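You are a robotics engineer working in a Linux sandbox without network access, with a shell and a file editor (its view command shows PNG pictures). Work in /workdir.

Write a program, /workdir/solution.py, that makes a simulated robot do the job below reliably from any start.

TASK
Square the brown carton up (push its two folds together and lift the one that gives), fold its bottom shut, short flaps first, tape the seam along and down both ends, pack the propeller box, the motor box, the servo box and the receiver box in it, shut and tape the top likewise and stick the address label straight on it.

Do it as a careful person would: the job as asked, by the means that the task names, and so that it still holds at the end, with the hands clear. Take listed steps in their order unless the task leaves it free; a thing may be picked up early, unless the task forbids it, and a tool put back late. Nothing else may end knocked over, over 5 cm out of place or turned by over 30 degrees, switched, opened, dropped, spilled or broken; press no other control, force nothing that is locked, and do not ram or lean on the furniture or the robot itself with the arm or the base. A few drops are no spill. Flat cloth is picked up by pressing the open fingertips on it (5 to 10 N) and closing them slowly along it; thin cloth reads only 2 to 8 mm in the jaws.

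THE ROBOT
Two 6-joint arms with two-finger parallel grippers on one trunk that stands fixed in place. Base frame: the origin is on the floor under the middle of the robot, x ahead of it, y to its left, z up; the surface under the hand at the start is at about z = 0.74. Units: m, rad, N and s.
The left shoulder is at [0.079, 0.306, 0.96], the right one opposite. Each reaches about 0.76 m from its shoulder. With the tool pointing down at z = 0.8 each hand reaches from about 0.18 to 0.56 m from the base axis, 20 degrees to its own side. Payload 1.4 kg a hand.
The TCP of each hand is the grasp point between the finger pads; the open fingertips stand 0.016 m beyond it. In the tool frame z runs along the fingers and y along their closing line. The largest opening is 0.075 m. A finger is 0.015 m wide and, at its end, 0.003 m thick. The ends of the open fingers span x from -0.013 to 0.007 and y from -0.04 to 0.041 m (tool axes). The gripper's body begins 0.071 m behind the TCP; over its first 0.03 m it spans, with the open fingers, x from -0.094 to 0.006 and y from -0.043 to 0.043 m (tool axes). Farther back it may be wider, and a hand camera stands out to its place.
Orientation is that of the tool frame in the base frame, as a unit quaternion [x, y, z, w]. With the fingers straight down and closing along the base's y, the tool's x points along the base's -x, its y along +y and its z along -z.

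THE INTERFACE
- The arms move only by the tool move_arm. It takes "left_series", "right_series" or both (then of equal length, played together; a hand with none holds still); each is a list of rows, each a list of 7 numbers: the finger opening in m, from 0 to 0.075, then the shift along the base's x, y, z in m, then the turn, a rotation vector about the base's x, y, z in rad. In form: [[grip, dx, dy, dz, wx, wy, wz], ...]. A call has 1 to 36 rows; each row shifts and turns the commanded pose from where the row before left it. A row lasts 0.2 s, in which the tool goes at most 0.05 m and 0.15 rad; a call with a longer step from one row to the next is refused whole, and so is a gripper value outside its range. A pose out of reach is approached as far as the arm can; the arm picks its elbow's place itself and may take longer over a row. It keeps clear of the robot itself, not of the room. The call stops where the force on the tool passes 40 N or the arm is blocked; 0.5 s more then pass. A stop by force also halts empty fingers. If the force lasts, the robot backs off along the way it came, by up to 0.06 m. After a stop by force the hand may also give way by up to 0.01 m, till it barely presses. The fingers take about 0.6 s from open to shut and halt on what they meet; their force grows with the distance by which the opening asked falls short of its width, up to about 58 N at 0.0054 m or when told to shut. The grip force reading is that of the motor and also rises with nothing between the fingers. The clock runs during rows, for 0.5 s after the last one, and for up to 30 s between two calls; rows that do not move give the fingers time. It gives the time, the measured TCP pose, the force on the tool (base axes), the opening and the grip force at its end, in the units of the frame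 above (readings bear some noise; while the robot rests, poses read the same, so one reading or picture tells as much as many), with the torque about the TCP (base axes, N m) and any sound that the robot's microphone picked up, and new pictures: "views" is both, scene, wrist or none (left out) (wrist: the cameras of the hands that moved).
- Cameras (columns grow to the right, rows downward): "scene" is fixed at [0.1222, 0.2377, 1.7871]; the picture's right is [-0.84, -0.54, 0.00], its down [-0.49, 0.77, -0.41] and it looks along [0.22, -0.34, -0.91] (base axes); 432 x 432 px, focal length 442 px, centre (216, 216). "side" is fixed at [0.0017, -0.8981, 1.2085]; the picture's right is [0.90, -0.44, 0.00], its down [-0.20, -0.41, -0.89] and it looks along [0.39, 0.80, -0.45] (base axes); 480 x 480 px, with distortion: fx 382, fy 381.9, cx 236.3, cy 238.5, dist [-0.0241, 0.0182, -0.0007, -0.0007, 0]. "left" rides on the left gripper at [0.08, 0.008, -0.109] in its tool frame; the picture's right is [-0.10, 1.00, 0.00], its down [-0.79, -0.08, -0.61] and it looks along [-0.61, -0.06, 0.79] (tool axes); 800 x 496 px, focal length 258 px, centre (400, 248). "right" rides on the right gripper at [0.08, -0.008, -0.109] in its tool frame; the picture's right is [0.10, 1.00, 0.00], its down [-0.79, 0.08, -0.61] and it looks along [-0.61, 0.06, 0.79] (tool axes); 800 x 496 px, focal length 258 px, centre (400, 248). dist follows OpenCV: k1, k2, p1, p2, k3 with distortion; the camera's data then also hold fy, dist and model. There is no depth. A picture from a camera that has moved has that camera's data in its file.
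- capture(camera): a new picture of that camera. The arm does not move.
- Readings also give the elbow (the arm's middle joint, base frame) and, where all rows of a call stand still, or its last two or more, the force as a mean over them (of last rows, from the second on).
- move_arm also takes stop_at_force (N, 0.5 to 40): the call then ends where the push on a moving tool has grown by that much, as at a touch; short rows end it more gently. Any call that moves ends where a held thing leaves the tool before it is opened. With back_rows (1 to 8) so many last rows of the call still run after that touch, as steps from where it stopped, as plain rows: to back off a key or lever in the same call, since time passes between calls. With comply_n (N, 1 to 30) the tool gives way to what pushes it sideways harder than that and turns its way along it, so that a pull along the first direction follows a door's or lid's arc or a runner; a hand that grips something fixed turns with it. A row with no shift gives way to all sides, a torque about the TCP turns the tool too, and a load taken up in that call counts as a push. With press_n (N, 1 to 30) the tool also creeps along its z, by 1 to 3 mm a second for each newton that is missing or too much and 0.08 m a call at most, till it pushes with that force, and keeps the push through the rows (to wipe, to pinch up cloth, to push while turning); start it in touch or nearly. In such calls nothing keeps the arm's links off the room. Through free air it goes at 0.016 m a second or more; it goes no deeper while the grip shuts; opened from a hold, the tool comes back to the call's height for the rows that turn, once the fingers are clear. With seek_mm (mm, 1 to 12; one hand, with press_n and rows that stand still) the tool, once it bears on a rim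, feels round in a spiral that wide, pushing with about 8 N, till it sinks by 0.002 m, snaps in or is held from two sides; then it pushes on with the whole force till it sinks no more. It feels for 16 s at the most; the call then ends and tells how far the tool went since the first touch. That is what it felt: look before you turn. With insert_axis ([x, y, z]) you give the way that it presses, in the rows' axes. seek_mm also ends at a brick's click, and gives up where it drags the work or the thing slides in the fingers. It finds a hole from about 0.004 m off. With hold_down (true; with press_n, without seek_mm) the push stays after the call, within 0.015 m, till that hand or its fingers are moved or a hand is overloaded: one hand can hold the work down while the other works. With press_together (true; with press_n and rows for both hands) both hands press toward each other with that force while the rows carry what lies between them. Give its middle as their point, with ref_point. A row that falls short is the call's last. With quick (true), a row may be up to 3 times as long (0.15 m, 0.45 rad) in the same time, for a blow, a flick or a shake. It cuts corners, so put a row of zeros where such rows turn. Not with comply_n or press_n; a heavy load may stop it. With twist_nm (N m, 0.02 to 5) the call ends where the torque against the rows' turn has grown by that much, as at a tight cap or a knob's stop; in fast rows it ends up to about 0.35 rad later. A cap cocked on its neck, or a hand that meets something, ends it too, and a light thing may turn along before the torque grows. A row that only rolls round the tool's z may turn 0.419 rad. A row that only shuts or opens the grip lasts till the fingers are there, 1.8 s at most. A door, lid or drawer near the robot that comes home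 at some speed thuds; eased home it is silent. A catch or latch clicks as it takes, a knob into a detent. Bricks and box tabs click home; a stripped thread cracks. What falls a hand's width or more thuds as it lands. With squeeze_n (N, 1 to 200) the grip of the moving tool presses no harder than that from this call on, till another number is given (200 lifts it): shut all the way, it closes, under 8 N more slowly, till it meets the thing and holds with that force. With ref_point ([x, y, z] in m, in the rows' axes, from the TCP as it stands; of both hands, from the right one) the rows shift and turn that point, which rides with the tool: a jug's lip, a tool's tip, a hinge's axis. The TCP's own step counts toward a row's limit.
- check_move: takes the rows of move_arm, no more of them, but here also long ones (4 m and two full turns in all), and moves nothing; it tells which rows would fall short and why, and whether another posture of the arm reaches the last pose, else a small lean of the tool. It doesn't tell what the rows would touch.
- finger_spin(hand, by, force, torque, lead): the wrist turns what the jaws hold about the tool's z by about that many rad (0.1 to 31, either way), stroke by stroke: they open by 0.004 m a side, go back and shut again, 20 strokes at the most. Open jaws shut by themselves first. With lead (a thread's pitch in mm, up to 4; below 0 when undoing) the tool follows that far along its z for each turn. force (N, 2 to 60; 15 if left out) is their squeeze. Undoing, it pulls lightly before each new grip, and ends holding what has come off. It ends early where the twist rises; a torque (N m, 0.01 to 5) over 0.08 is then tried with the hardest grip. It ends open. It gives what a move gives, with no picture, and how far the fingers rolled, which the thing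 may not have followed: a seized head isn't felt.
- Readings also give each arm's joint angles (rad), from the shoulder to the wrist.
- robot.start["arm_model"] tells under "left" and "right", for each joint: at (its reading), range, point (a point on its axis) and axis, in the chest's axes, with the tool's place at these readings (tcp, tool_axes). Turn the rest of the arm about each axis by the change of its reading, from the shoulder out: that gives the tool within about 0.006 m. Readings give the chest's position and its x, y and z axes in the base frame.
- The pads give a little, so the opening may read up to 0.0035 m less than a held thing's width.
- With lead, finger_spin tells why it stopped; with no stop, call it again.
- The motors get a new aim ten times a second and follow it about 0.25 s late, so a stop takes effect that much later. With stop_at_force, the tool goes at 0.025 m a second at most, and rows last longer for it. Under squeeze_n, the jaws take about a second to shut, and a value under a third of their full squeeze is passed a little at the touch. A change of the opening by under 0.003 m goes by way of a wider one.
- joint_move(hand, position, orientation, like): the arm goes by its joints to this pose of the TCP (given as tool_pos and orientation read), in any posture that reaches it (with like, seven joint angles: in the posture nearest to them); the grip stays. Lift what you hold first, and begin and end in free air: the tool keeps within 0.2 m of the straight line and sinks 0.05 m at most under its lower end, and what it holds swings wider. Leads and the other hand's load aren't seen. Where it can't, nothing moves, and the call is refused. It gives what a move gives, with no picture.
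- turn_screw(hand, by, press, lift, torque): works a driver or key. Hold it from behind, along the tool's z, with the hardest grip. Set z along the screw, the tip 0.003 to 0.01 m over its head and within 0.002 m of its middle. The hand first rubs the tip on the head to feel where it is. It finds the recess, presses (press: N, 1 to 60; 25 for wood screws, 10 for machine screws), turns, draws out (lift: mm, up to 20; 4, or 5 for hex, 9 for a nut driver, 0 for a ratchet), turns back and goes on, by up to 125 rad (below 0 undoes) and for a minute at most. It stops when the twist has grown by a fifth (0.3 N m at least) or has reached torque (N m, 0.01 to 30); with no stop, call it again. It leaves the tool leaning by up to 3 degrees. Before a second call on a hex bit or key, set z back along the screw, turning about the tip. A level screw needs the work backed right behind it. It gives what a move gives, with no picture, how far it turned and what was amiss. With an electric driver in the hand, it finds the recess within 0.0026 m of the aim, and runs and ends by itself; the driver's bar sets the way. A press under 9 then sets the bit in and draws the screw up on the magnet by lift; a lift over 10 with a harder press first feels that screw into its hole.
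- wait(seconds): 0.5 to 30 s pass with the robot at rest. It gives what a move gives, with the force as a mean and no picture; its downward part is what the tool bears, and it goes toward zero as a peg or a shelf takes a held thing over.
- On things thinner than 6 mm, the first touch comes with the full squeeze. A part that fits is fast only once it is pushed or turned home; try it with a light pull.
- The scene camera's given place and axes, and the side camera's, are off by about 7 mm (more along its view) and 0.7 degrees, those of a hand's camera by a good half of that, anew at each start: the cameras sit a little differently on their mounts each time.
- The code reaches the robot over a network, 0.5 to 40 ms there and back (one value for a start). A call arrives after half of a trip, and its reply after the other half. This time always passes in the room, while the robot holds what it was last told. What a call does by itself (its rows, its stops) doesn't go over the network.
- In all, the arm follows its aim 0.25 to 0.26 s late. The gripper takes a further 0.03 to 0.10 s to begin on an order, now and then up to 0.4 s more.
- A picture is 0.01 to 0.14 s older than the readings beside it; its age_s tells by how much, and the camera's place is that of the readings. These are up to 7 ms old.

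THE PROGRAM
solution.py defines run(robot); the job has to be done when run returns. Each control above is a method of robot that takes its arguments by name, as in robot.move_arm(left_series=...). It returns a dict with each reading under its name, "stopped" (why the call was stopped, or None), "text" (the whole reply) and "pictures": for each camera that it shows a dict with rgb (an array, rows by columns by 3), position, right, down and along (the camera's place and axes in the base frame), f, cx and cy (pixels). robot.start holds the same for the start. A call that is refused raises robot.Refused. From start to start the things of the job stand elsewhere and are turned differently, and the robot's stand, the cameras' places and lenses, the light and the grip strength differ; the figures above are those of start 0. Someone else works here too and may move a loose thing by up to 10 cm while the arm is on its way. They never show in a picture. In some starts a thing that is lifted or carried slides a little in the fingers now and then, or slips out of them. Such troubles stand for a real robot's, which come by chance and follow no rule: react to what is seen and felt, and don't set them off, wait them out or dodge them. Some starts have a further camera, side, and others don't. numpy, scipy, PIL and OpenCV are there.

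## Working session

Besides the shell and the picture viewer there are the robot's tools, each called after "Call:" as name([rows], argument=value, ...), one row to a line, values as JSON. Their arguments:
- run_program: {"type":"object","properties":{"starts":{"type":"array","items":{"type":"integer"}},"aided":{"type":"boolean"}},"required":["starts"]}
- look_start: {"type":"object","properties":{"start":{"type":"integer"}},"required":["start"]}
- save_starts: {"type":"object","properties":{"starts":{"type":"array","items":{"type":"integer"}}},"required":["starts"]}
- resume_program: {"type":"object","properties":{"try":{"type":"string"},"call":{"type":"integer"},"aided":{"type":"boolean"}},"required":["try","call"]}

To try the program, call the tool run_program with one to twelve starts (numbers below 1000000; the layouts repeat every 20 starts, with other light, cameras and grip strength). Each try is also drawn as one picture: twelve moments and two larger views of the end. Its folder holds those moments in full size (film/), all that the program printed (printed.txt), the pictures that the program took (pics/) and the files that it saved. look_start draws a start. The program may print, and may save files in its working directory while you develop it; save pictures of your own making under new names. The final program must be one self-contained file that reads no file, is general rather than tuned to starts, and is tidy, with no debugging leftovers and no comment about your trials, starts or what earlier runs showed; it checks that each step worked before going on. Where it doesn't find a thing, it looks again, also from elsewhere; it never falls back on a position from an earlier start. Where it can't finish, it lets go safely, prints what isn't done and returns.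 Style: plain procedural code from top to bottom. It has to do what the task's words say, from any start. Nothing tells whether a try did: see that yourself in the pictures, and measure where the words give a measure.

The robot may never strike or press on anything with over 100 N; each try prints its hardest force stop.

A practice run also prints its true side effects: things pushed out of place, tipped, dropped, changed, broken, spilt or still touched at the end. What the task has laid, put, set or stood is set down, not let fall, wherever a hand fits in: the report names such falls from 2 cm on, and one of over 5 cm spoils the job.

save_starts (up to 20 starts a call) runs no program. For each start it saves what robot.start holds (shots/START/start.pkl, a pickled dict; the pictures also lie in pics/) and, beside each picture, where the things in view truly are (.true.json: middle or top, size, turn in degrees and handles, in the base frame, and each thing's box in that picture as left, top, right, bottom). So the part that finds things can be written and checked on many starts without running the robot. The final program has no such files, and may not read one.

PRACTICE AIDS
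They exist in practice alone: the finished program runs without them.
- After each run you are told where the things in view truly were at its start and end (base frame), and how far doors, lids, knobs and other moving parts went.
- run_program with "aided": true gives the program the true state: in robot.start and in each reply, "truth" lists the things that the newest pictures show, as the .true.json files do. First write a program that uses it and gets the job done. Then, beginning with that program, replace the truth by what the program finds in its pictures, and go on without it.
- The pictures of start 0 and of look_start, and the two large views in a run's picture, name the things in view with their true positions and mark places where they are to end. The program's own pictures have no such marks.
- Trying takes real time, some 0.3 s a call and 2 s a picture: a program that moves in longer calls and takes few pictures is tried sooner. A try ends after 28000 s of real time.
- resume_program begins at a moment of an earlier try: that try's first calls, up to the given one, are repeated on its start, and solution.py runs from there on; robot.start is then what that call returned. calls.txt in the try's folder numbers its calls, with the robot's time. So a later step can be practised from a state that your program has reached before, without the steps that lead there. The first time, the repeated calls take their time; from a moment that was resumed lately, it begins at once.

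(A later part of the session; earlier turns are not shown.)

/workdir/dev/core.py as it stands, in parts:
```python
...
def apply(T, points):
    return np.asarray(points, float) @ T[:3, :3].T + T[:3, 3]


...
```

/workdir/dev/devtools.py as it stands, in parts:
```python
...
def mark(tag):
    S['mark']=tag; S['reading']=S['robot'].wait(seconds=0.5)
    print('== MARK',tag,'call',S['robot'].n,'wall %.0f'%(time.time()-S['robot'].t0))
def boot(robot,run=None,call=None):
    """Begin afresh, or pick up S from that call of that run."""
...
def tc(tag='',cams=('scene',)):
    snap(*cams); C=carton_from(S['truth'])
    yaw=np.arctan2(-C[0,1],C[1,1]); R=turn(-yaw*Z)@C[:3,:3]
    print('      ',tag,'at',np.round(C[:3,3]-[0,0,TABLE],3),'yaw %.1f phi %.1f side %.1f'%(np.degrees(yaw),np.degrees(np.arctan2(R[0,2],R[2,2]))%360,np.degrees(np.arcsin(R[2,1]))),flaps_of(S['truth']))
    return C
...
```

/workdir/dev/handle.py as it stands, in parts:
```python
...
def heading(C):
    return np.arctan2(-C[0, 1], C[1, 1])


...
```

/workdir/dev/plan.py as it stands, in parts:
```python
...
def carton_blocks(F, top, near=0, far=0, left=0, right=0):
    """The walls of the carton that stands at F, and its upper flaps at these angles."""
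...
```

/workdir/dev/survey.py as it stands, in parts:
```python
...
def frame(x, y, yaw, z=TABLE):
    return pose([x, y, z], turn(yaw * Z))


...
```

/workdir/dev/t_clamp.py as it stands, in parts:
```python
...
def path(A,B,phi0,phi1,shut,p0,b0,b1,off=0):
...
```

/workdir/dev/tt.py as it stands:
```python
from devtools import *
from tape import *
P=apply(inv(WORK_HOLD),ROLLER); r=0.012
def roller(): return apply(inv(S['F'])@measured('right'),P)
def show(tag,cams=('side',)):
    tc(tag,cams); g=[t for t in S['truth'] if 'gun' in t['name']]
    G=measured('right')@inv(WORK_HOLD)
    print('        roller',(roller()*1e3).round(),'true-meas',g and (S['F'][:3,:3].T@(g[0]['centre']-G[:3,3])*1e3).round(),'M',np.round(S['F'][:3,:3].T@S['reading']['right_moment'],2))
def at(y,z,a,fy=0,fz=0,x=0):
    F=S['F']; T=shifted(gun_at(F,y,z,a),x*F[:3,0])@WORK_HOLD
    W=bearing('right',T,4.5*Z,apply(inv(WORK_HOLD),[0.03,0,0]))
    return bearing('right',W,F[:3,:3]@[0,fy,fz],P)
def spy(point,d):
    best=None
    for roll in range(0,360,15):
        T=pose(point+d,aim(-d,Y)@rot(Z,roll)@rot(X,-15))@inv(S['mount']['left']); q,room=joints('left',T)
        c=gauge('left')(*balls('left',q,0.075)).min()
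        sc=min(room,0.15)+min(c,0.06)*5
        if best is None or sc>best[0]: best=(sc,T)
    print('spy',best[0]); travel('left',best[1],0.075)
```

View /workdir/tmp/m.png

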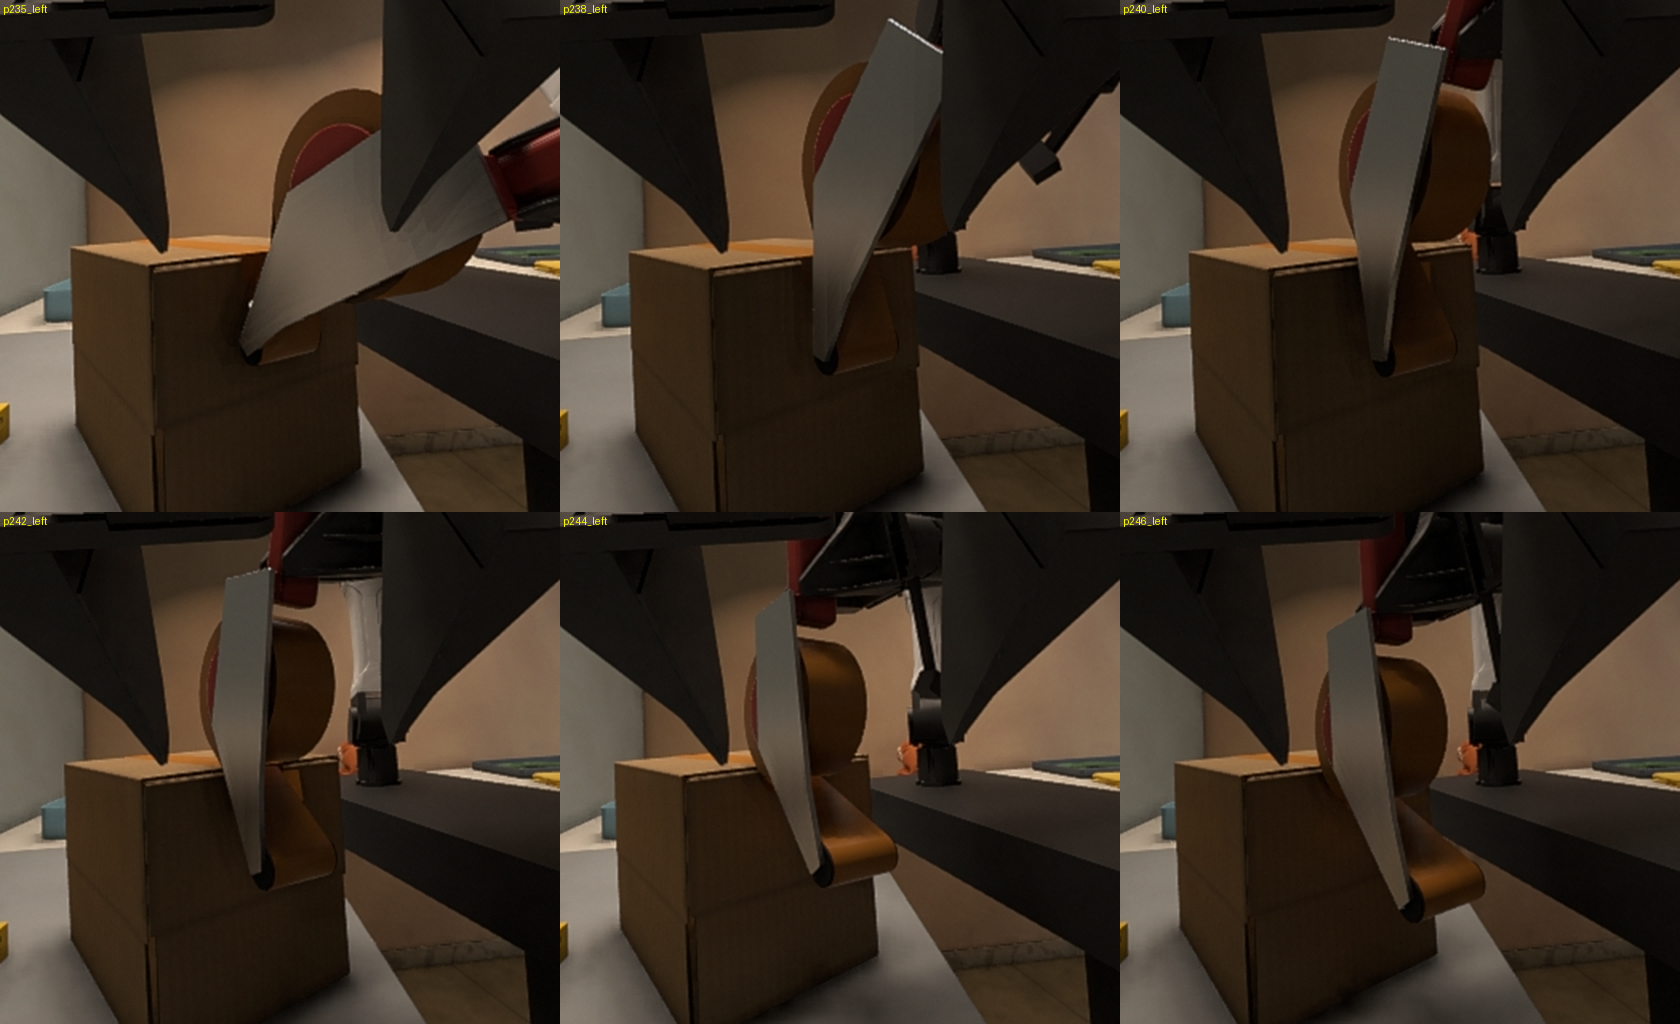

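```bash
cd /workdir; cat > solution.py <<'E'
import sys; sys.path.insert(0,'/workdir/dev')
from tt import *
def run(robot):
    boot(robot,'039',247); top=0.1863; up=top+BOARD
    go('right',at(END+0.06,up+0.05,80),at(-0.1,up+0.06,85),at(-0.27,up+0.0,95),speed=0.1)
    C=tc('away',('scene','left')); F=S['F']=frame(*C[:2,3],heading(C))
    S['world']['carton']=carton_blocks(F,top,90,90,90,90)
    spy(apply(F,[0,END,up-0.03]),F[:3,:3]@[0.14,0.13,0.05]); show('spy',('left',))
    mark('spy')
E
python3 dev/dry.py 039 247 && cat tmp/dry/log.txt | grep spy
```

```text
dry run ok, t = 352.0
spy 0.36440175459436275
       spy at [ 0.38  -0.192  0.136] yaw 19.2 phi 180.2 side 0.1 BB=90 BW=92 FB=90 LB=90 LW=88 RB=92
== MARK spy call 253 wall 0
```

Call:
resume_program(try="039_start2", call=247, aided=true)

```text
start 2: the program ran to its end; ended at 354 s after 6 calls; force stops 0; side effects: parcel gun is still touched; picture: runs/040_start2/film.png
truly, at the start (base frame, m): brown carton middle [0.401, -0.038, 0.742], turned -103.0 degrees; propeller box middle [0.577, -0.165, 0.757], turned -105.0 degrees; brown carton inside top [0.357, -0.029, 0.828], turned -103.0 degrees; motor box middle [0.305, 0.18, 0.76], turned 82.0 degrees; servo box middle [0.456, 0.267, 0.758], turned -66.0 degrees; receiver box middle [0.465, 0.155, 0.753], turned 115.0 degrees; address label middle [0.581, 0.193, 0.815], turned -103.0 degrees; brown carton back bottom flap middle [0.272, -0.184, 0.752], turned to 0.0 degrees (shut 90.0, open 0.0); brown carton back wall middle [0.364, -0.204, 0.752], turned to 178.0 degrees (shut 90.0, open 0.0); brown carton front bottom flap middle [0.309, -0.018, 0.742], turned to 0.0 degrees (shut 90.0, open 0.0); brown carton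 right bottom flap middle [0.268, -0.219, 0.745], turned to -0.0 degrees (shut 90.0, open 0.0); brown carton left bottom flap middle [0.321, 0.016, 0.749], turned to 0.0 degrees (shut 90.0, open 0.0); brown carton right wall middle [0.356, -0.239, 0.745], turned to 2.0 degrees (shut 90.0, open 0.0); brown carton left wall middle [0.409, -0.004, 0.749], turned to 2.0 degrees (shut 90.0, open 0.0); brown carton back top flap middle [0.455, -0.225, 0.752], turned to 0.0 degrees (shut 90.0, open 0.0); brown carton front top flap middle [0.493, -0.059, 0.742], turned to 0.0 degrees (shut 90.0, open 0.0)
truly, at the end (base frame, m): brown carton middle [0.298, -0.218, 0.876], turned -70.0 degrees; propeller box middle [0.577, -0.165, 0.757], turned -105.0 degrees; brown carton inside top [0.38, -0.188, 0.921], turned -70.0 degrees; motor box middle [0.305, 0.18, 0.76], turned 82.0 degrees; servo box middle [0.456, 0.267, 0.758], turned -66.0 degrees; receiver box middle [0.465, 0.155, 0.753], turned 115.0 degrees; address label middle [0.581, 0.193, 0.815], turned -103.0 degrees; red tape gun middle [0.461, -0.455, 1.065], turned 94.0 degrees; brown carton left wall middle [0.339, -0.077, 0.876], turned to 87.7 degrees (shut 90.0, open 0.0); brown carton left bottom flap middle [0.352, -0.118, 0.923], turned to 90.0 degrees (shut 90.0, open 0.0); brown carton left top flap middle [0.339, -0.077, 0.787], turned to -0.0 degrees (shut 90.0, open 0.0); brown carton back bottom flap middle [0.423, -0.18, 0.927], turned to 90.2 degrees (shut 90.0, open 0.0); brown carton front bottom flap middle [0.339, -0.204, 0.927], turned to 90.3 degrees (shut 90.0, open 0.0); brown carton back wall middle [0.463, -0.165, 0.876], turned to 92.3 degrees (shut 90.0, open 0.0); brown carton front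 top flap middle [0.298, -0.219, 0.783], turned to -0.6 degrees (shut 90.0, open 0.0); brown carton right bottom flap middle [0.409, -0.265, 0.922], turned to 91.8 degrees (shut 90.0, open 0.0)
truly, parts that move: brown carton back bottom flap turns from 90 (shut) to 0 (open) degrees: 0 at the start, 0 to 90.3 on the way, 90.2 at the end; brown carton back wall turns from 90 (shut) to 0 (open) degrees: 178 at the start, 92.3 to 178 on the way, 92.3 at the end; brown carton front bottom flap turns from 90 (shut) to 0 (open) degrees: 0 at the start, 0 to 90.3 on the way, 90.3 at the end; brown carton right bottom flap turns from 90 (shut) to 0 (open) degrees: -0 at the start, -0 to 91.8 on the way, 91.8 at the end; brown carton left bottom flap turns from 90 (shut) to 0 (open) degrees: 0 at the start, 0 to 90.4 on the way, 90 at the end; brown carton right wall turns from 90 (shut) to 0 (open) degrees: 2 at the start, 2 to 87.7 on the way, 87.7 at the end; brown carton left wall turns from 90 (shut) to 0 (open) degrees: 2 at the start, 2 to 87.7 on the way, 87.7 at the end; brown carton back top flap turns from 90 (shut) to 0 (open) degrees: 0 at the start, 0 to 1.2 on the way, 1.2 at the end
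```

```bash
cd /workdir; dev/V 2 800 left:200,100,600,450
```

```text
resumed; off by [array([-0.2,  0.2, -0.1]), array([-0.1,  0. ,  0. ])]
#248 t=349.8 R e=[ -7  -4 -18] a=5.8 F=[-2  2 -5] g=0.022 
       away at [ 0.381 -0.191  0.136] yaw 19.6 phi 180.1 side 0.1 BB=90 FB=90 LB=90 LW=88 RB=92 RW=88
spy 0.3650282716919364
#251 t=352.5 L e=[-1  4 -9] a=4.0 F=[ 4 -2  0] g=0.0748 
       spy at [ 0.38  -0.191  0.136] yaw 19.1 phi 180.2 side 0.2 BB=90 BW=92 FB=90 LB=90 LW=88 RB=92
        roller [ -13. -210.  189.] true-meas [ 1. -1.  3.] M [ 0.1   0.03 -0.02]
#253 t=353.6 
== MARK spy call 253 wall 20
(1600, 700)
```

View /workdir/tmp/m.png

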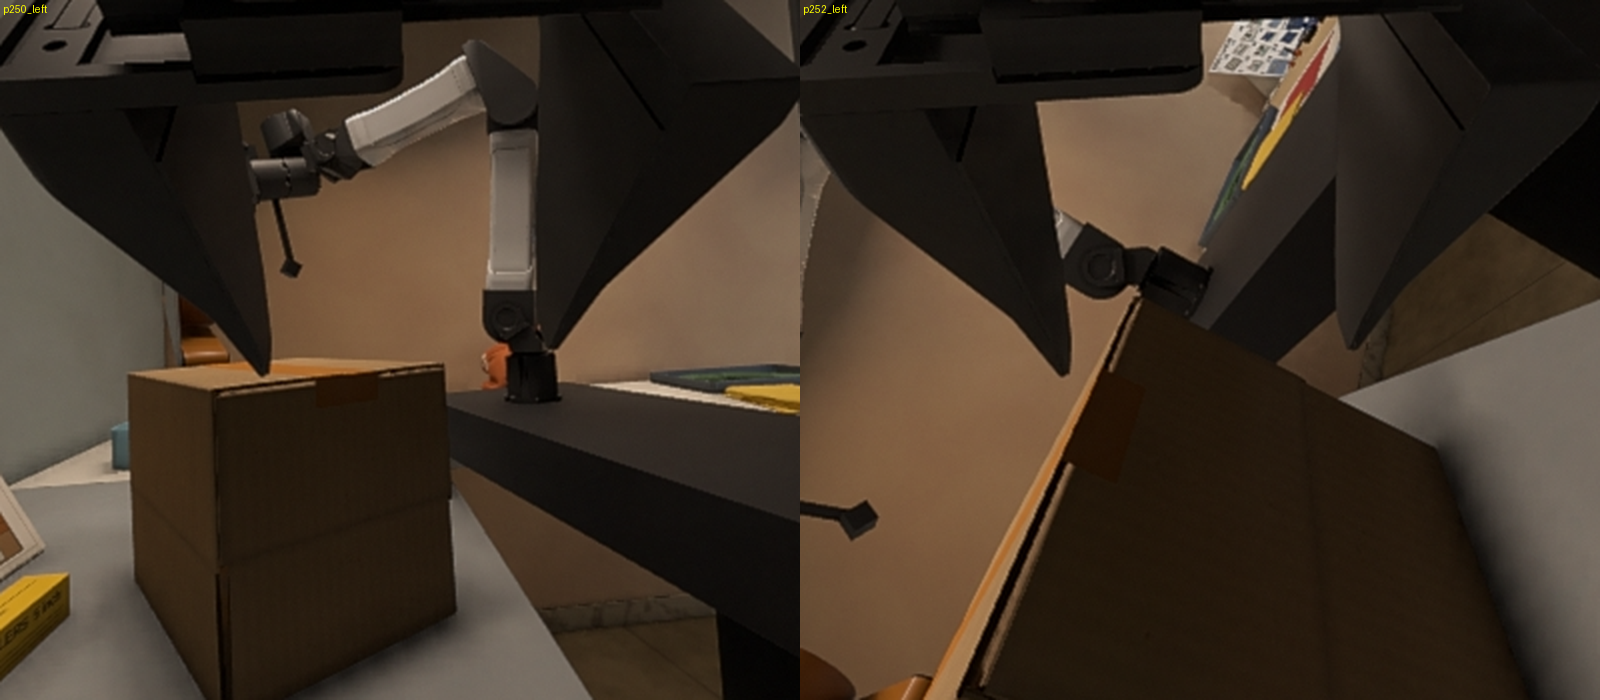

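```bash
cd /workdir; cat > solution.py <<'E'
import sys; sys.path.insert(0,'/workdir/dev')
from tt import *
def run(robot):
    boot(robot,'037',225); top=0.1863; up=top+BOARD; F=S['F']
    go('right',at(END+0.05,up+0.01,60),at(END+0.13,up,80),speed=0.08); show('span',('side',))
    for a in (95,110,120,130,140,150):
        go('right',at(END+0.15,up,a),speed=0.08); show(a,('side',))
        if 'heard' in S['reading']: break
    go('right',at(END+0.12,up+0.08,100),at(-0.1,up+0.08,85),at(-0.27,up+0.0,95),speed=0.1)
    C=tc('away',('scene',)); F=S['F']=frame(*C[:2,3],heading(C))
    S['world']['carton']=carton_blocks(F,top,90,90,90,90)
    spy(apply(F,[0,END,up-0.03]),F[:3,:3]@[0.17,0.2,0.05]); show('spy',('left','side'))
    mark('spy')
E
python3 dev/dry.py 037 225 && cat tmp/dry/log.txt | grep spy
```

```text
dry run ok, t = 339.8
spy 0.44999999999999996
       spy at [ 0.358 -0.134  0.136] yaw 18.0 phi 180.2 side 0.2 BB=90 BW=92 FB=90 LB=90 LW=88 RB=92
== MARK spy call 246 wall 0
```

Call:
resume_program(try="037_start2", call=225, aided=true)

```text
start 2: the program ran to its end; ended at 342 s after 21 calls; force stops 0; side effects: parcel gun is still touched; picture: runs/041_start2/film.png
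truly, at the start (base frame, m): brown carton middle [0.401, -0.038, 0.742], turned -103.0 degrees; propeller box middle [0.577, -0.165, 0.757], turned -105.0 degrees; brown carton inside top [0.357, -0.029, 0.828], turned -103.0 degrees; motor box middle [0.305, 0.18, 0.76], turned 82.0 degrees; servo box middle [0.456, 0.267, 0.758], turned -66.0 degrees; receiver box middle [0.465, 0.155, 0.753], turned 115.0 degrees; address label middle [0.581, 0.193, 0.815], turned -103.0 degrees; brown carton back bottom flap middle [0.272, -0.184, 0.752], turned to 0.0 degrees (shut 90.0, open 0.0); brown carton back wall middle [0.364, -0.204, 0.752], turned to 178.0 degrees (shut 90.0, open 0.0); brown carton front bottom flap middle [0.309, -0.018, 0.742], turned to 0.0 degrees (shut 90.0, open 0.0); brown carton right bottom flap middle [0.268, -0.219, 0.745], turned to -0.0 degrees (shut 90.0, open 0.0); brown carton left bottom flap middle [0.321, 0.016, 0.749], turned to 0.0 degrees (shut 90.0, open 0.0); brown carton right wall middle [0.356, -0.239, 0.745], turned to 2.0 degrees (shut 90.0, open 0.0); brown carton left wall middle [0.409, -0.004, 0.749], turned to 2.0 degrees (shut 90.0, open 0.0); brown carton back top flap middle [0.455, -0.225, 0.752], turned to 0.0 degrees (shut 90.0, open 0.0); brown carton front top flap middle [0.493, -0.059, 0.742], turned to 0.0 degrees (shut 90.0, open 0.0)
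truly, at the end (base frame, m): brown carton middle [0.285, -0.193, 0.876], turned -71.0 degrees; propeller box middle [0.577, -0.165, 0.757], turned -105.0 degrees; brown carton inside top [0.367, -0.165, 0.921], turned -71.0 degrees; motor box middle [0.305, 0.18, 0.76], turned 82.0 degrees; servo box middle [0.456, 0.267, 0.758], turned -66.0 degrees; address label middle [0.581, 0.193, 0.815], turned -103.0 degrees; red tape gun middle [0.461, -0.456, 1.073], turned 99.0 degrees; brown carton left wall middle [0.329, -0.053, 0.876], turned to 87.7 degrees (shut 90.0, open 0.0); brown carton left bottom flap middle [0.341, -0.094, 0.923], turned to 90.4 degrees (shut 90.0, open 0.0); brown carton left top flap middle [0.329, -0.053, 0.787], turned to -0.0 degrees (shut 90.0, open 0.0); brown carton back bottom flap middle [0.411, -0.157, 0.927], turned to 90.3 degrees (shut 90.0, open 0.0); brown carton back wall middle [0.451, -0.143, 0.876], turned to 92.3 degrees (shut 90.0, open 0.0); brown carton front bottom flap middle [0.326, -0.179, 0.927], turned to 90.3 degrees (shut 90.0, open 0.0); brown carton back top flap middle [0.45, -0.143, 0.783], turned to 1.4 degrees (shut 90.0, open 0.0); brown carton right bottom flap middle [0.396, -0.242, 0.922], turned to 91.8 degrees (shut 90.0, open 0.0); brown carton right wall middle [0.408, -0.283, 0.876], turned to 87.7 degrees (shut 90.0, open 0.0)
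truly, parts that move: brown carton back bottom flap turns from 90 (shut) to 0 (open) degrees: 0 at the start, 0 to 90.3 on the way, 90.3 at the end; brown carton back wall turns from 90 (shut) to 0 (open) degrees: 178 at the start, 92.3 to 178 on the way, 92.3 at the end; brown carton front bottom flap turns from 90 (shut) to 0 (open) degrees: 0 at the start, 0 to 90.3 on the way, 90.3 at the end; brown carton right bottom flap turns from 90 (shut) to 0 (open) degrees: -0 at the start, -0 to 91.8 on the way, 91.8 at the end; brown carton left bottom flap turns from 90 (shut) to 0 (open) degrees: 0 at the start, 0 to 90.4 on the way, 90.4 at the end; brown carton right wall turns from 90 (shut) to 0 (open) degrees: 2 at the start, 2 to 87.7 on the way, 87.7 at the end; brown carton left wall turns from 90 (shut) to 0 (open) degrees: 2 at the start, 2 to 87.7 on the way, 87.7 at the end; brown carton back top flap turns from 90 (shut) to 0 (open) degrees: 0 at the start, 0 to 1.4 on the way, 1.4 at the end
```

```bash
cd /workdir; dev/L; python3 dev/mont.py L 4 420 $(ls runs/041*/p*side.png | sed 's/.*\/p//; s/_side.png/:80,60,330,260/') $(ls runs/041*/p*left.png | sed 's/.*\/p//; s/_left.png/:230,150,560,420/')
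```

```text
resumed; off by [array([-0.5,  0.3,  0.2]), array([-0.3,  0.3,  1.6])]
#226 t=321.3 R e=[-3 -3 -8] a=3.1 F=[ 0  3 -3] g=0.0219  {'heard': 'snap'}
       span at [ 0.358 -0.134  0.136] yaw 18.0 phi 180.2 side 0.2 BB=90 BW=92 FB=90 LB=90 LW=88 RB=92
        roller [  1. 248. 194.] true-meas [-2.  5.  6.] M [ 0.14  0.01 -0.04]
#228 t=322.6 R e=[ -3  -8 -13] a=5.8 F=[ 0  5 -3] g=0.0219 
       95 at [ 0.358 -0.134  0.136] yaw 18.0 phi 180.2 side 0.2 BB=90 BW=92 FB=90 LB=90 LW=88 RB=92
        roller [ -2. 264. 192.] true-meas [-1.  1.  6.] M [0.02 0.03 0.  ]
#230 t=323.8 R e=[ -3 -11 -21] a=7.7 F=[ 0  3 -3] g=0.0219 
       110 at [ 0.358 -0.134  0.136] yaw 18.0 phi 180.2 side 0.2 BB=90 BW=92 FB=90 LB=90 LW=88 RB=92
        roller [ -1. 264. 189.] true-meas [-1. -2.  5.] M [-0.12  0.01 -0.01]
#232 t=324.8 R e=[ -3 -11 -24] a=8.6 F=[ 0  2 -3] g=0.0219 
       120 at [ 0.358 -0.134  0.136] yaw 18.2 phi 180.1 side 0.1 BB=90 BW=92 FB=90 LB=90 LW=88 RB=92 RW=88
        roller [ -0. 265. 189.] true-meas [-1. -4.  4.] M [-0.16  0.01 -0.04]
#234 t=325.9 R e=[ -3  -9 -26] a=8.4 F=[ 0  3 -3] g=0.0219 
       130 at [ 0.358 -0.134  0.136] yaw 18.2 phi 180.1 side 0.1 BB=90 BW=92 FB=90 LB=90 LW=88 RB=92 RW=88
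        roller [  1. 269. 192.] true-meas [-1. -6.  2.] M [-0.17  0.03 -0.03]
#236 t=326.9 R e=[ -4  -9 -28] a=9.1 F=[ 0  0 -2] g=0.0219 
       140 at [ 0.365 -0.158  0.136] yaw 18.0 phi 180.2 side 0.1 BB=90 BW=92 FB=90 LB=90 LW=88 RB=92
        roller [ -1. 269. 192.] true-meas [-1. -7. -1.] M [-0.21  0.04 -0.01]
#238 t=328.3 R e=[ -3  -7 -28] a=8.6 F=[ 0  0 -1] g=0.0219 
       150 at [ 0.368 -0.168  0.136] yaw 18.0 phi 180.2 side 0.1 BB=90 BW=92 FB=90 LB=90 LW=88 RB=92
        roller [ -0. 271. 194.] true-meas [-1. -9. -2.] M [-0.23  0.03 -0.06]
#240 t=336.2 R e=[ -7  -3 -18] a=6.1 F=[-2  2 -6] g=0.0219 
#241 t=337.2 R e=[ -7  -3 -18] a=5.8 F=[-2  2 -6] g=0.0219 
       away at [ 0.369 -0.168  0.136] yaw 18.1 phi 179.9 side 0.1 BB=90 BW=92 FB=90 LB=90 RB=92 RW=88
spy 0.44999999999999996
#243 t=341.0 L e=[ 2  3 -2] a=1.0 F=[-4  0  0] g=0.0746 
       spy at [ 0.368 -0.168  0.136] yaw 18.0 phi 180.1 side -0.1 BB=90 BW=92 FB=90 LB=90 LW=88 RB=92
        roller [  -2. -236.  191.] true-meas [ 1. -3.  9.] M [ 0.09  0.03 -0.04]
#246 t=342.2 
== MARK spy call 246 wall 34
(1680, 1015)
```

View /workdir/tmp/m.png

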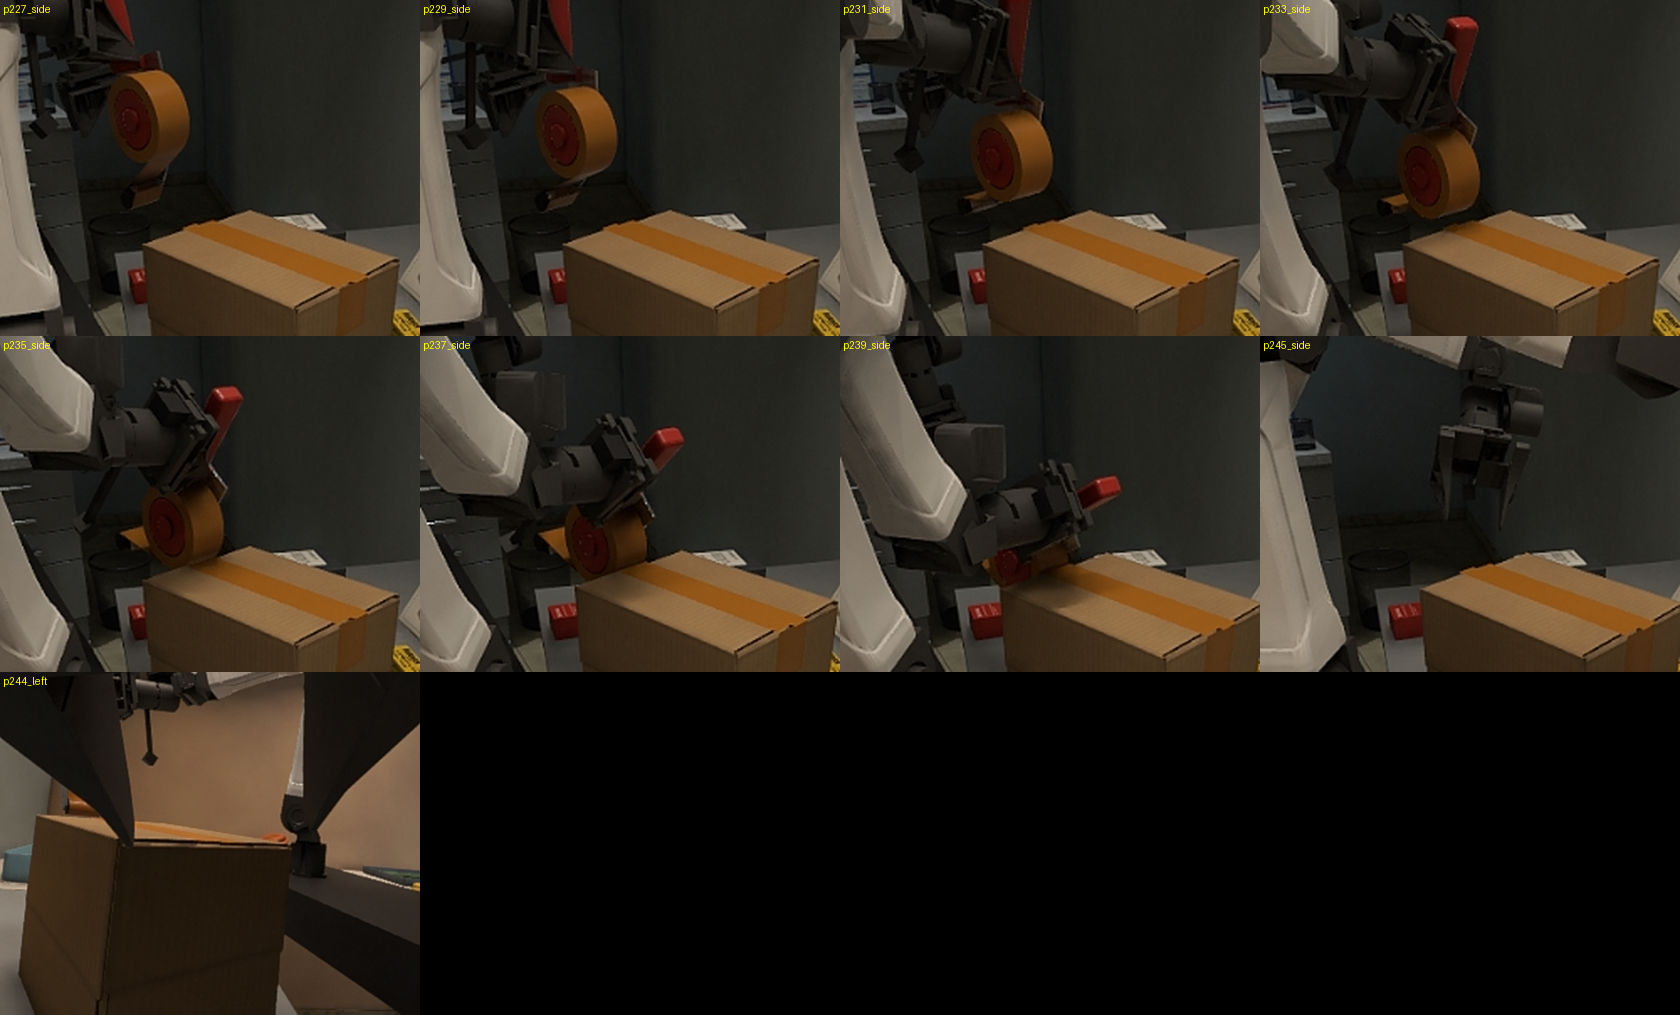

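```bash
cd /workdir; cat > solution.py <<'E'
import sys; sys.path.insert(0,'/workdir/dev')
from tt import *
def run(robot):
    boot(robot,'037',225); top=0.1863; up=top+BOARD; F=S['F']
    spy(apply(F,[0,END,up-0.03]),F[:3,:3]@[0.2,0.24,0.06]); mark('spy')
    go('right',at(END+r,up+0.003,40),at(END+r-0.005,up,25),speed=0.04); show('edge',('left',))
    for k in (1,2,3):
        go('right',at(END+r-0.005-0.01*k,up-0.022*k,25),speed=0.02); show(k,('left',))
    for a in (45,55,62):
        go('right',at(END+r-0.037,up-0.066,a),speed=0.05,spin=0.4); show(a,('left',))
    go('right',at(END+0.08,up-0.066,62),speed=0.05); show('off',('left',))
    mark('cut')
E
python3 dev/dry.py 037 225 && cat tmp/dry/log.txt | grep spy
```

```text
dry run ok, t = 339.5
spy 0.32106778462905633
== MARK spy call 227 wall 0
```

Call:
resume_program(try="037_start2", call=225, aided=true)

```text
start 2: the program ran to its end; ended at 343 s after 19 calls; force stops 0; side effects: parcel gun is still touched; picture: runs/042_start2/film.png
truly, at the start (base frame, m): brown carton middle [0.401, -0.038, 0.742], turned -103.0 degrees; propeller box middle [0.577, -0.165, 0.757], turned -105.0 degrees; brown carton inside top [0.357, -0.029, 0.828], turned -103.0 degrees; motor box middle [0.305, 0.18, 0.76], turned 82.0 degrees; servo box middle [0.456, 0.267, 0.758], turned -66.0 degrees; receiver box middle [0.465, 0.155, 0.753], turned 115.0 degrees; address label middle [0.581, 0.193, 0.815], turned -103.0 degrees; brown carton back bottom flap middle [0.272, -0.184, 0.752], turned to 0.0 degrees (shut 90.0, open 0.0); brown carton back wall middle [0.364, -0.204, 0.752], turned to 178.0 degrees (shut 90.0, open 0.0); brown carton front bottom flap middle [0.309, -0.018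, 0.742], turned to 0.0 degrees (shut 90.0, open 0.0); brown carton right bottom flap middle [0.268, -0.219, 0.745], turned to -0.0 degrees (shut 90.0, open 0.0); brown carton left bottom flap middle [0.321, 0.016, 0.749], turned to 0.0 degrees (shut 90.0, open 0.0); brown carton right wall middle [0.356, -0.239, 0.745], turned to 2.0 degrees (shut 90.0, open 0.0); brown carton left wall middle [0.409, -0.004, 0.749], turned to 2.0 degrees (shut 90.0, open 0.0); brown carton back top flap middle [0.455, -0.225, 0.752], turned to 0.0 degrees (shut 90.0, open 0.0); brown carton front top flap middle [0.493, -0.059, 0.742], turned to 0.0 degrees (shut 90.0, open 0.0)
truly, at the end (base frame, m): brown carton middle [0.289, -0.201, 0.876], turned -70.0 degrees; propeller box middle [0.577, -0.165, 0.757], turned -105.0 degrees; brown carton inside top [0.37, -0.171, 0.921], turned -70.0 degrees; motor box middle [0.305, 0.18, 0.76], turned 82.0 degrees; servo box middle [0.456, 0.267, 0.758], turned -66.0 degrees; address label middle [0.581, 0.193, 0.815], turned -103.0 degrees; red tape gun middle [0.287, 0.082, 1.021], turned -68.0 degrees; brown carton left wall middle [0.33, -0.06, 0.876], turned to 87.7 degrees (shut 90.0, open 0.0); brown carton left bottom flap middle [0.343, -0.101, 0.923], turned to 90.4 degrees (shut 90.0, open 0.0); brown carton left top flap middle [0.33, -0.06, 0.787], turned to -0.0 degrees (shut 90.0, open 0.0); label feeder middle [0.607, 0.187, 0.777], turned -103.0 degrees; brown carton back bottom flap middle [0.414, -0.162, 0.927], turned to 90.2 degrees (shut 90.0, open 0.0); brown carton back wall middle [0.454, -0.147, 0.876], turned to 92.3 degrees (shut 90.0, open 0.0); brown carton front bottom flap middle [0.33, -0.186, 0.927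], turned to 90.3 degrees (shut 90.0, open 0.0); brown carton back top flap middle [0.453, -0.148, 0.783], turned to 1.3 degrees (shut 90.0, open 0.0); brown carton right bottom flap middle [0.4, -0.248, 0.922], turned to 91.8 degrees (shut 90.0, open 0.0)
truly, parts that move: brown carton back bottom flap turns from 90 (shut) to 0 (open) degrees: 0 at the start, 0 to 90.3 on the way, 90.2 at the end; brown carton back wall turns from 90 (shut) to 0 (open) degrees: 178 at the start, 92.3 to 178 on the way, 92.3 at the end; brown carton front bottom flap turns from 90 (shut) to 0 (open) degrees: 0 at the start, 0 to 90.3 on the way, 90.3 at the end; brown carton right bottom flap turns from 90 (shut) to 0 (open) degrees: -0 at the start, -0 to 91.8 on the way, 91.8 at the end; brown carton left bottom flap turns from 90 (shut) to 0 (open) degrees: 0 at the start, 0 to 90.4 on the way, 90.4 at the end; brown carton right wall turns from 90 (shut) to 0 (open) degrees: 2 at the start, 2 to 2 on the way, 2 at the end; brown carton left wall turns from 90 (shut) to 0 (open) degrees: 2 at the start, 2 to 87.7 on the way, 87.7 at the end; brown carton back top flap turns from 90 (shut) to 0 (open) degrees: 0 at the start, 0 to 1.5 on the way, 1.3 at the end
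```

```bash
cd /workdir; dev/V 4 420 left:250,200,520,420
```

```text
resumed; off by [array([-0.5,  0.3,  0.2]), array([-0.3,  0.3,  1.6])]
spy 0.32106778462905633
#226 t=323.4 L e=[ 1  1 -2] a=1.8 F=[-2  0 -2] g=0.0751 
#227 t=324.4 
== MARK spy call 227 wall 5
#228 t=328.1 R e=[-3  1 -7] a=1.8 F=[-1 -4 -4] g=0.0219 
       edge at [ 0.358 -0.134  0.136] yaw 17.6 phi 180.0 side -0.1 BB=90 BT=2 BW=92 FB=90 LB=90 LW=88
        roller [ -3. 126. 193.] true-meas [ 2. 12.  5.] M [0.28 0.03 0.04]
#230 t=330.2 R e=[-3  0 -4] a=1.9 F=[-2  0 -3] g=0.0219 
       1 at [ 0.36  -0.145  0.136] yaw 18.2 phi 180.0 side -0.1 BB=90 BW=92 FB=90 LB=90 LW=88
        roller [ -5. 116. 174.] true-meas [-0. 14.  6.] M [ 0.25  0.02 -0.04]
#232 t=332.2 R e=[-3 -1 -3] a=1.3 F=[-1  0 -2] g=0.0219  {'heard': 'rip'}
       2 at [ 0.364 -0.158  0.136] yaw 19.1 phi 180.0 side -0.1 BB=90 BW=92 FB=90 LB=90 LW=88
        roller [ -6. 104. 155.] true-meas [ 0. 12.  6.] M [ 0.23  0.02 -0.04]
#234 t=334.3 R e=[-3 -1 -4] a=1.5 F=[ 0  0 -2] g=0.0219 
       3 at [ 0.367 -0.166  0.136] yaw 19.8 phi 180.1 side -0.1 BB=90 BW=92 FB=90 LB=90 LW=88
        roller [ -5.  95. 131.] true-meas [ 0. 12.  7.] M [ 0.25  0.   -0.03]
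#236 t=336.4 R e=[-2  0 -5] a=1.3 F=[ 1  3 -4] g=0.0219 
       45 at [ 0.369 -0.172  0.136] yaw 19.8 phi 180.2 side 0.1 BB=90 BW=92 FB=90 LB=90 LW=88 RB=92
        roller [ -1.  94. 129.] true-meas [-0.  9.  7.] M [ 0.27 -0.04 -0.02]
#238 t=337.9 R e=[-3  1 -6] a=1.1 F=[ 1  4 -4] g=0.0219 
       55 at [ 0.37  -0.173  0.136] yaw 19.6 phi 180.2 side 0.1 BB=90 BW=92 FB=90 LB=90 LW=88 RB=92
        roller [  1.  96. 128.] true-meas [-0.  7.  9.] M [ 0.25 -0.01 -0.05]
#240 t=339.2 R e=[-3  0 -6] a=1.1 F=[ 1  4 -4] g=0.0219  {'heard': 'snap'}
       62 at [ 0.371 -0.174  0.136] yaw 19.4 phi 180.2 side 0.1 BB=90 BW=92 FB=90 LB=90 LW=88 RB=92
        roller [  2.  98. 129.] true-meas [-1.  6.  9.] M [ 0.23 -0.04 -0.02]
#242 t=342.1 R e=[-3  2 -6] a=0.9 F=[ 1 -4 -5] g=0.0219 
       off at [ 0.371 -0.175  0.136] yaw 19.0 phi 180.0 side -0.1 BB=90 BW=92 FB=90 LB=90 LW=88
        roller [ -0. 203. 128.] true-meas [1. 4. 8.] M [ 0.21 -0.01  0.04]
#244 t=343.3 
== MARK cut call 244 wall 35
(1680, 684)
```

View /workdir/tmp/m.png

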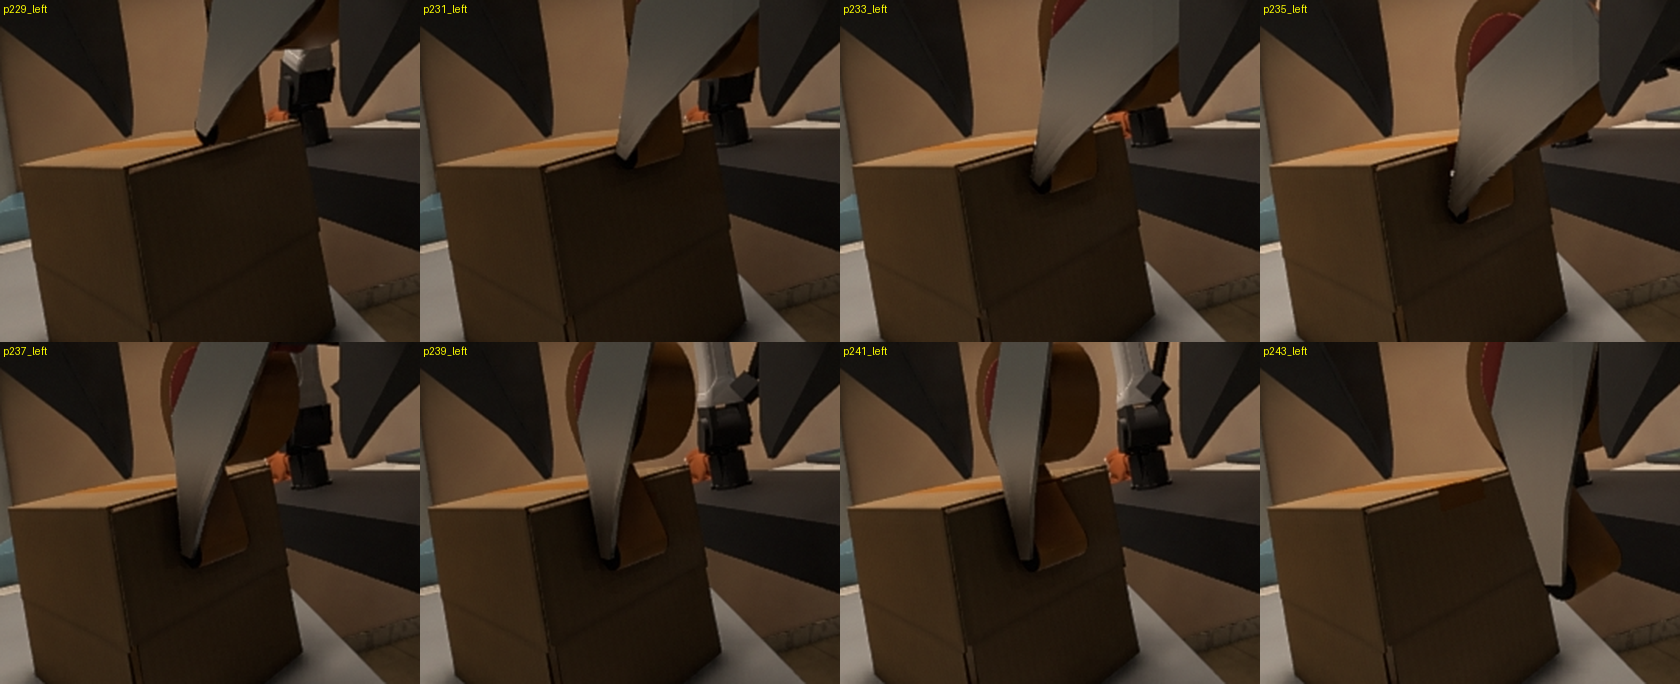

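```bash
cd /workdir; cat > solution.py <<'E'
import sys; sys.path.insert(0,'/workdir/dev')
from tt import *
def run(robot):
    boot(robot,'042',235); top=0.1863; up=top+BOARD; F=S['F']
    go('right',at(END+r-0.045,up-0.09,22),speed=0.02); show('low',('left',))
    go('right',at(END+r-0.015,up-0.075,10),speed=0.03); show('off',('left',))
    go('right',at(END+r+0.01,up-0.05,10),speed=0.03); show('off',('left',))
    go('right',at(END+r-0.05,up-0.09,25),speed=0.03); show('on',('left',))
    go('right',at(END+r-0.05,up-0.09,64),speed=0.03); show('cut',('left',))
    go('right',at(END+0.08,up-0.066,40),speed=0.05); show('off',('left',))
    mark('cut')
E
python3 dev/dry.py 042 235
```

```text
dry run ok, t = 353.5
```

Call:
resume_program(try="042_start2", call=235, aided=true)

```text
start 2: the program ran to its end; ended at 356 s after 13 calls; force stops 0; side effects: parcel gun is still touched; picture: runs/043_start2/film.png
truly, at the start (base frame, m): brown carton middle [0.401, -0.038, 0.742], turned -103.0 degrees; propeller box middle [0.577, -0.165, 0.757], turned -105.0 degrees; brown carton inside top [0.357, -0.029, 0.828], turned -103.0 degrees; motor box middle [0.305, 0.18, 0.76], turned 82.0 degrees; servo box middle [0.456, 0.267, 0.758], turned -66.0 degrees; receiver box middle [0.465, 0.155, 0.753], turned 115.0 degrees; address label middle [0.581, 0.193, 0.815], turned -103.0 degrees; brown carton back bottom flap middle [0.272, -0.184, 0.752], turned to 0.0 degrees (shut 90.0, open 0.0); brown carton back wall middle [0.364, -0.204, 0.752], turned to 178.0 degrees (shut 90.0, open 0.0); brown carton front bottom flap middle [0.309, -0.018, 0.742], turned to 0.0 degrees (shut 90.0, open 0.0); brown carton right bottom flap middle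 [0.268, -0.219, 0.745], turned to -0.0 degrees (shut 90.0, open 0.0); brown carton left bottom flap middle [0.321, 0.016, 0.749], turned to 0.0 degrees (shut 90.0, open 0.0); brown carton right wall middle [0.356, -0.239, 0.745], turned to 2.0 degrees (shut 90.0, open 0.0); brown carton left wall middle [0.409, -0.004, 0.749], turned to 2.0 degrees (shut 90.0, open 0.0); brown carton back top flap middle [0.455, -0.225, 0.752], turned to 0.0 degrees (shut 90.0, open 0.0); brown carton front top flap middle [0.493, -0.059, 0.742], turned to 0.0 degrees (shut 90.0, open 0.0)
truly, at the end (base frame, m): brown carton middle [0.3, -0.233, 0.876], turned -68.0 degrees; propeller box middle [0.577, -0.165, 0.757], turned -105.0 degrees; brown carton inside top [0.381, -0.201, 0.921], turned -68.0 degrees; motor box middle [0.305, 0.18, 0.76], turned 82.0 degrees; servo box middle [0.456, 0.267, 0.758], turned -66.0 degrees; address label middle [0.581, 0.193, 0.815], turned -103.0 degrees; red tape gun middle [0.27, 0.135, 1.001], turned -70.0 degrees; brown carton left wall middle [0.337, -0.09, 0.876], turned to 87.7 degrees (shut 90.0, open 0.0); brown carton left bottom flap middle [0.351, -0.131, 0.923], turned to 90.3 degrees (shut 90.0, open 0.0); label feeder middle [0.607, 0.187, 0.777], turned -103.0 degrees; brown carton left top flap middle [0.337, -0.09, 0.787], turned to -0.0 degrees (shut 90.0, open 0.0); brown carton back bottom flap middle [0.424, -0.191, 0.927], turned to 90.2 degrees (shut 90.0, open 0.0); brown carton back wall middle [0.464, -0.175, 0.876], turned to 92.3 degrees (shut 90.0, open 0.0); brown carton front bottom flap middle [0.34, -0.217, 0.927], turned to 90.2 degrees (shut 90.0, open 0.0); brown carton back top flap middle [0.463,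 -0.175, 0.783], turned to 1.2 degrees (shut 90.0, open 0.0); brown carton right bottom flap middle [0.412, -0.276, 0.922], turned to 91.8 degrees (shut 90.0, open 0.0)
truly, parts that move: brown carton back bottom flap turns from 90 (shut) to 0 (open) degrees: 0 at the start, 0 to 90.3 on the way, 90.2 at the end; brown carton back wall turns from 90 (shut) to 0 (open) degrees: 178 at the start, 92.3 to 178 on the way, 92.3 at the end; brown carton front bottom flap turns from 90 (shut) to 0 (open) degrees: 0 at the start, 0 to 90.3 on the way, 90.2 at the end; brown carton right bottom flap turns from 90 (shut) to 0 (open) degrees: -0 at the start, -0 to 91.8 on the way, 91.8 at the end; brown carton left bottom flap turns from 90 (shut) to 0 (open) degrees: 0 at the start, 0 to 90.4 on the way, 90.3 at the end; brown carton right wall turns from 90 (shut) to 0 (open) degrees: 2 at the start, 2 to 2 on the way, 2 at the end; brown carton left wall turns from 90 (shut) to 0 (open) degrees: 2 at the start, 2 to 87.7 on the way, 87.7 at the end; brown carton back top flap turns from 90 (shut) to 0 (open) degrees: 0 at the start, 0 to 1.5 on the way, 1.2 at the end
```

```bash
cd /workdir; dev/L; python3 - <<'E'
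import glob,cv2,numpy as np
fs=sorted(glob.glob(sorted(glob.glob('/workdir/runs/*'))[-1]+'/p2*left.png'))
ims=[cv2.resize((255*(cv2.imread(f)[::-1,::-1][240:420,340:520]/255.)**0.55).astype(np.uint8),None,fx=3,fy=3,interpolation=cv2.INTER_CUBIC) for f in fs]
cv2.imwrite('/workdir/tmp/m.png',np.vstack([np.hstack(ims[:3]),np.hstack(ims[3:6])]))
E
```

```text
resumed; off by [array([0., 0., 0.]), array([0., 0., 0.])]
#236 t=336.9 R e=[-3  0 -5] a=2.4 F=[ 0  0 -3] g=0.022 
       low at [ 0.369 -0.173  0.136] yaw 20.0 phi 180.0 side -0.1 BB=90 BW=92 FB=90 LB=90 LW=88
        roller [ -4.  88. 104.] true-meas [ 0. 11.  6.] M [0.29 0.01 0.  ]
#238 t=339.6 R e=[-1 -2 -6] a=2.3 F=[ 0 -3 -2] g=0.022 
       off at [ 0.369 -0.173  0.136] yaw 20.0 phi 180.0 side -0.1 BB=90 BW=92 FB=90 LB=90 LW=88
        roller [ -3. 116. 119.] true-meas [ 3. 11.  3.] M [ 0.28 -0.01  0.03]
#240 t=341.4 R e=[-2 -3 -7] a=2.2 F=[ 0 -2 -6] g=0.022 
       off at [ 0.369 -0.173  0.136] yaw 20.0 phi 180.0 side -0.1 BB=90 BW=92 FB=90 LB=90 LW=88
        roller [ -4. 141. 144.] true-meas [ 1. 11.  1.] M [ 0.3  -0.    0.02]
#242 t=345.1 R e=[-3 -1 -6] a=1.2 F=[-1  3 -6] g=0.022 
       on at [ 0.372 -0.182  0.136] yaw 19.6 phi 180.0 side -0.1 BB=90 BW=92 FB=90 LB=90 LW=88
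        roller [ -6.  79. 106.] true-meas [ 1. 11.  6.] M [ 0.26 -0.01 -0.04]
#244 t=350.2 R e=[-3 -1 -4] a=1.1 F=[ 0  4 -4] g=0.022 
       cut at [ 0.381 -0.204  0.136] yaw 20.8 phi 180.2 side 0.1 BB=90 BW=92 FB=90 LB=90 LW=88 RB=92
        roller [  2.  84. 108.] true-meas [-0.  6. 10.] M [ 0.24  0.02 -0.04]
#246 t=354.9 R e=[-2  3 -6] a=2.7 F=[ 1 -5 -4] g=0.022  {'heard': 'snap'}
       off at [ 0.381 -0.204  0.136] yaw 20.4 phi 180.0 side -0.1 BB=90 BW=92 FB=90 LB=90 LW=88
        roller [ -1. 204. 126.] true-meas [2. 8. 6.] M [ 0.33 -0.01  0.06]
#248 t=356.1 
== MARK cut call 248 wall 56
```

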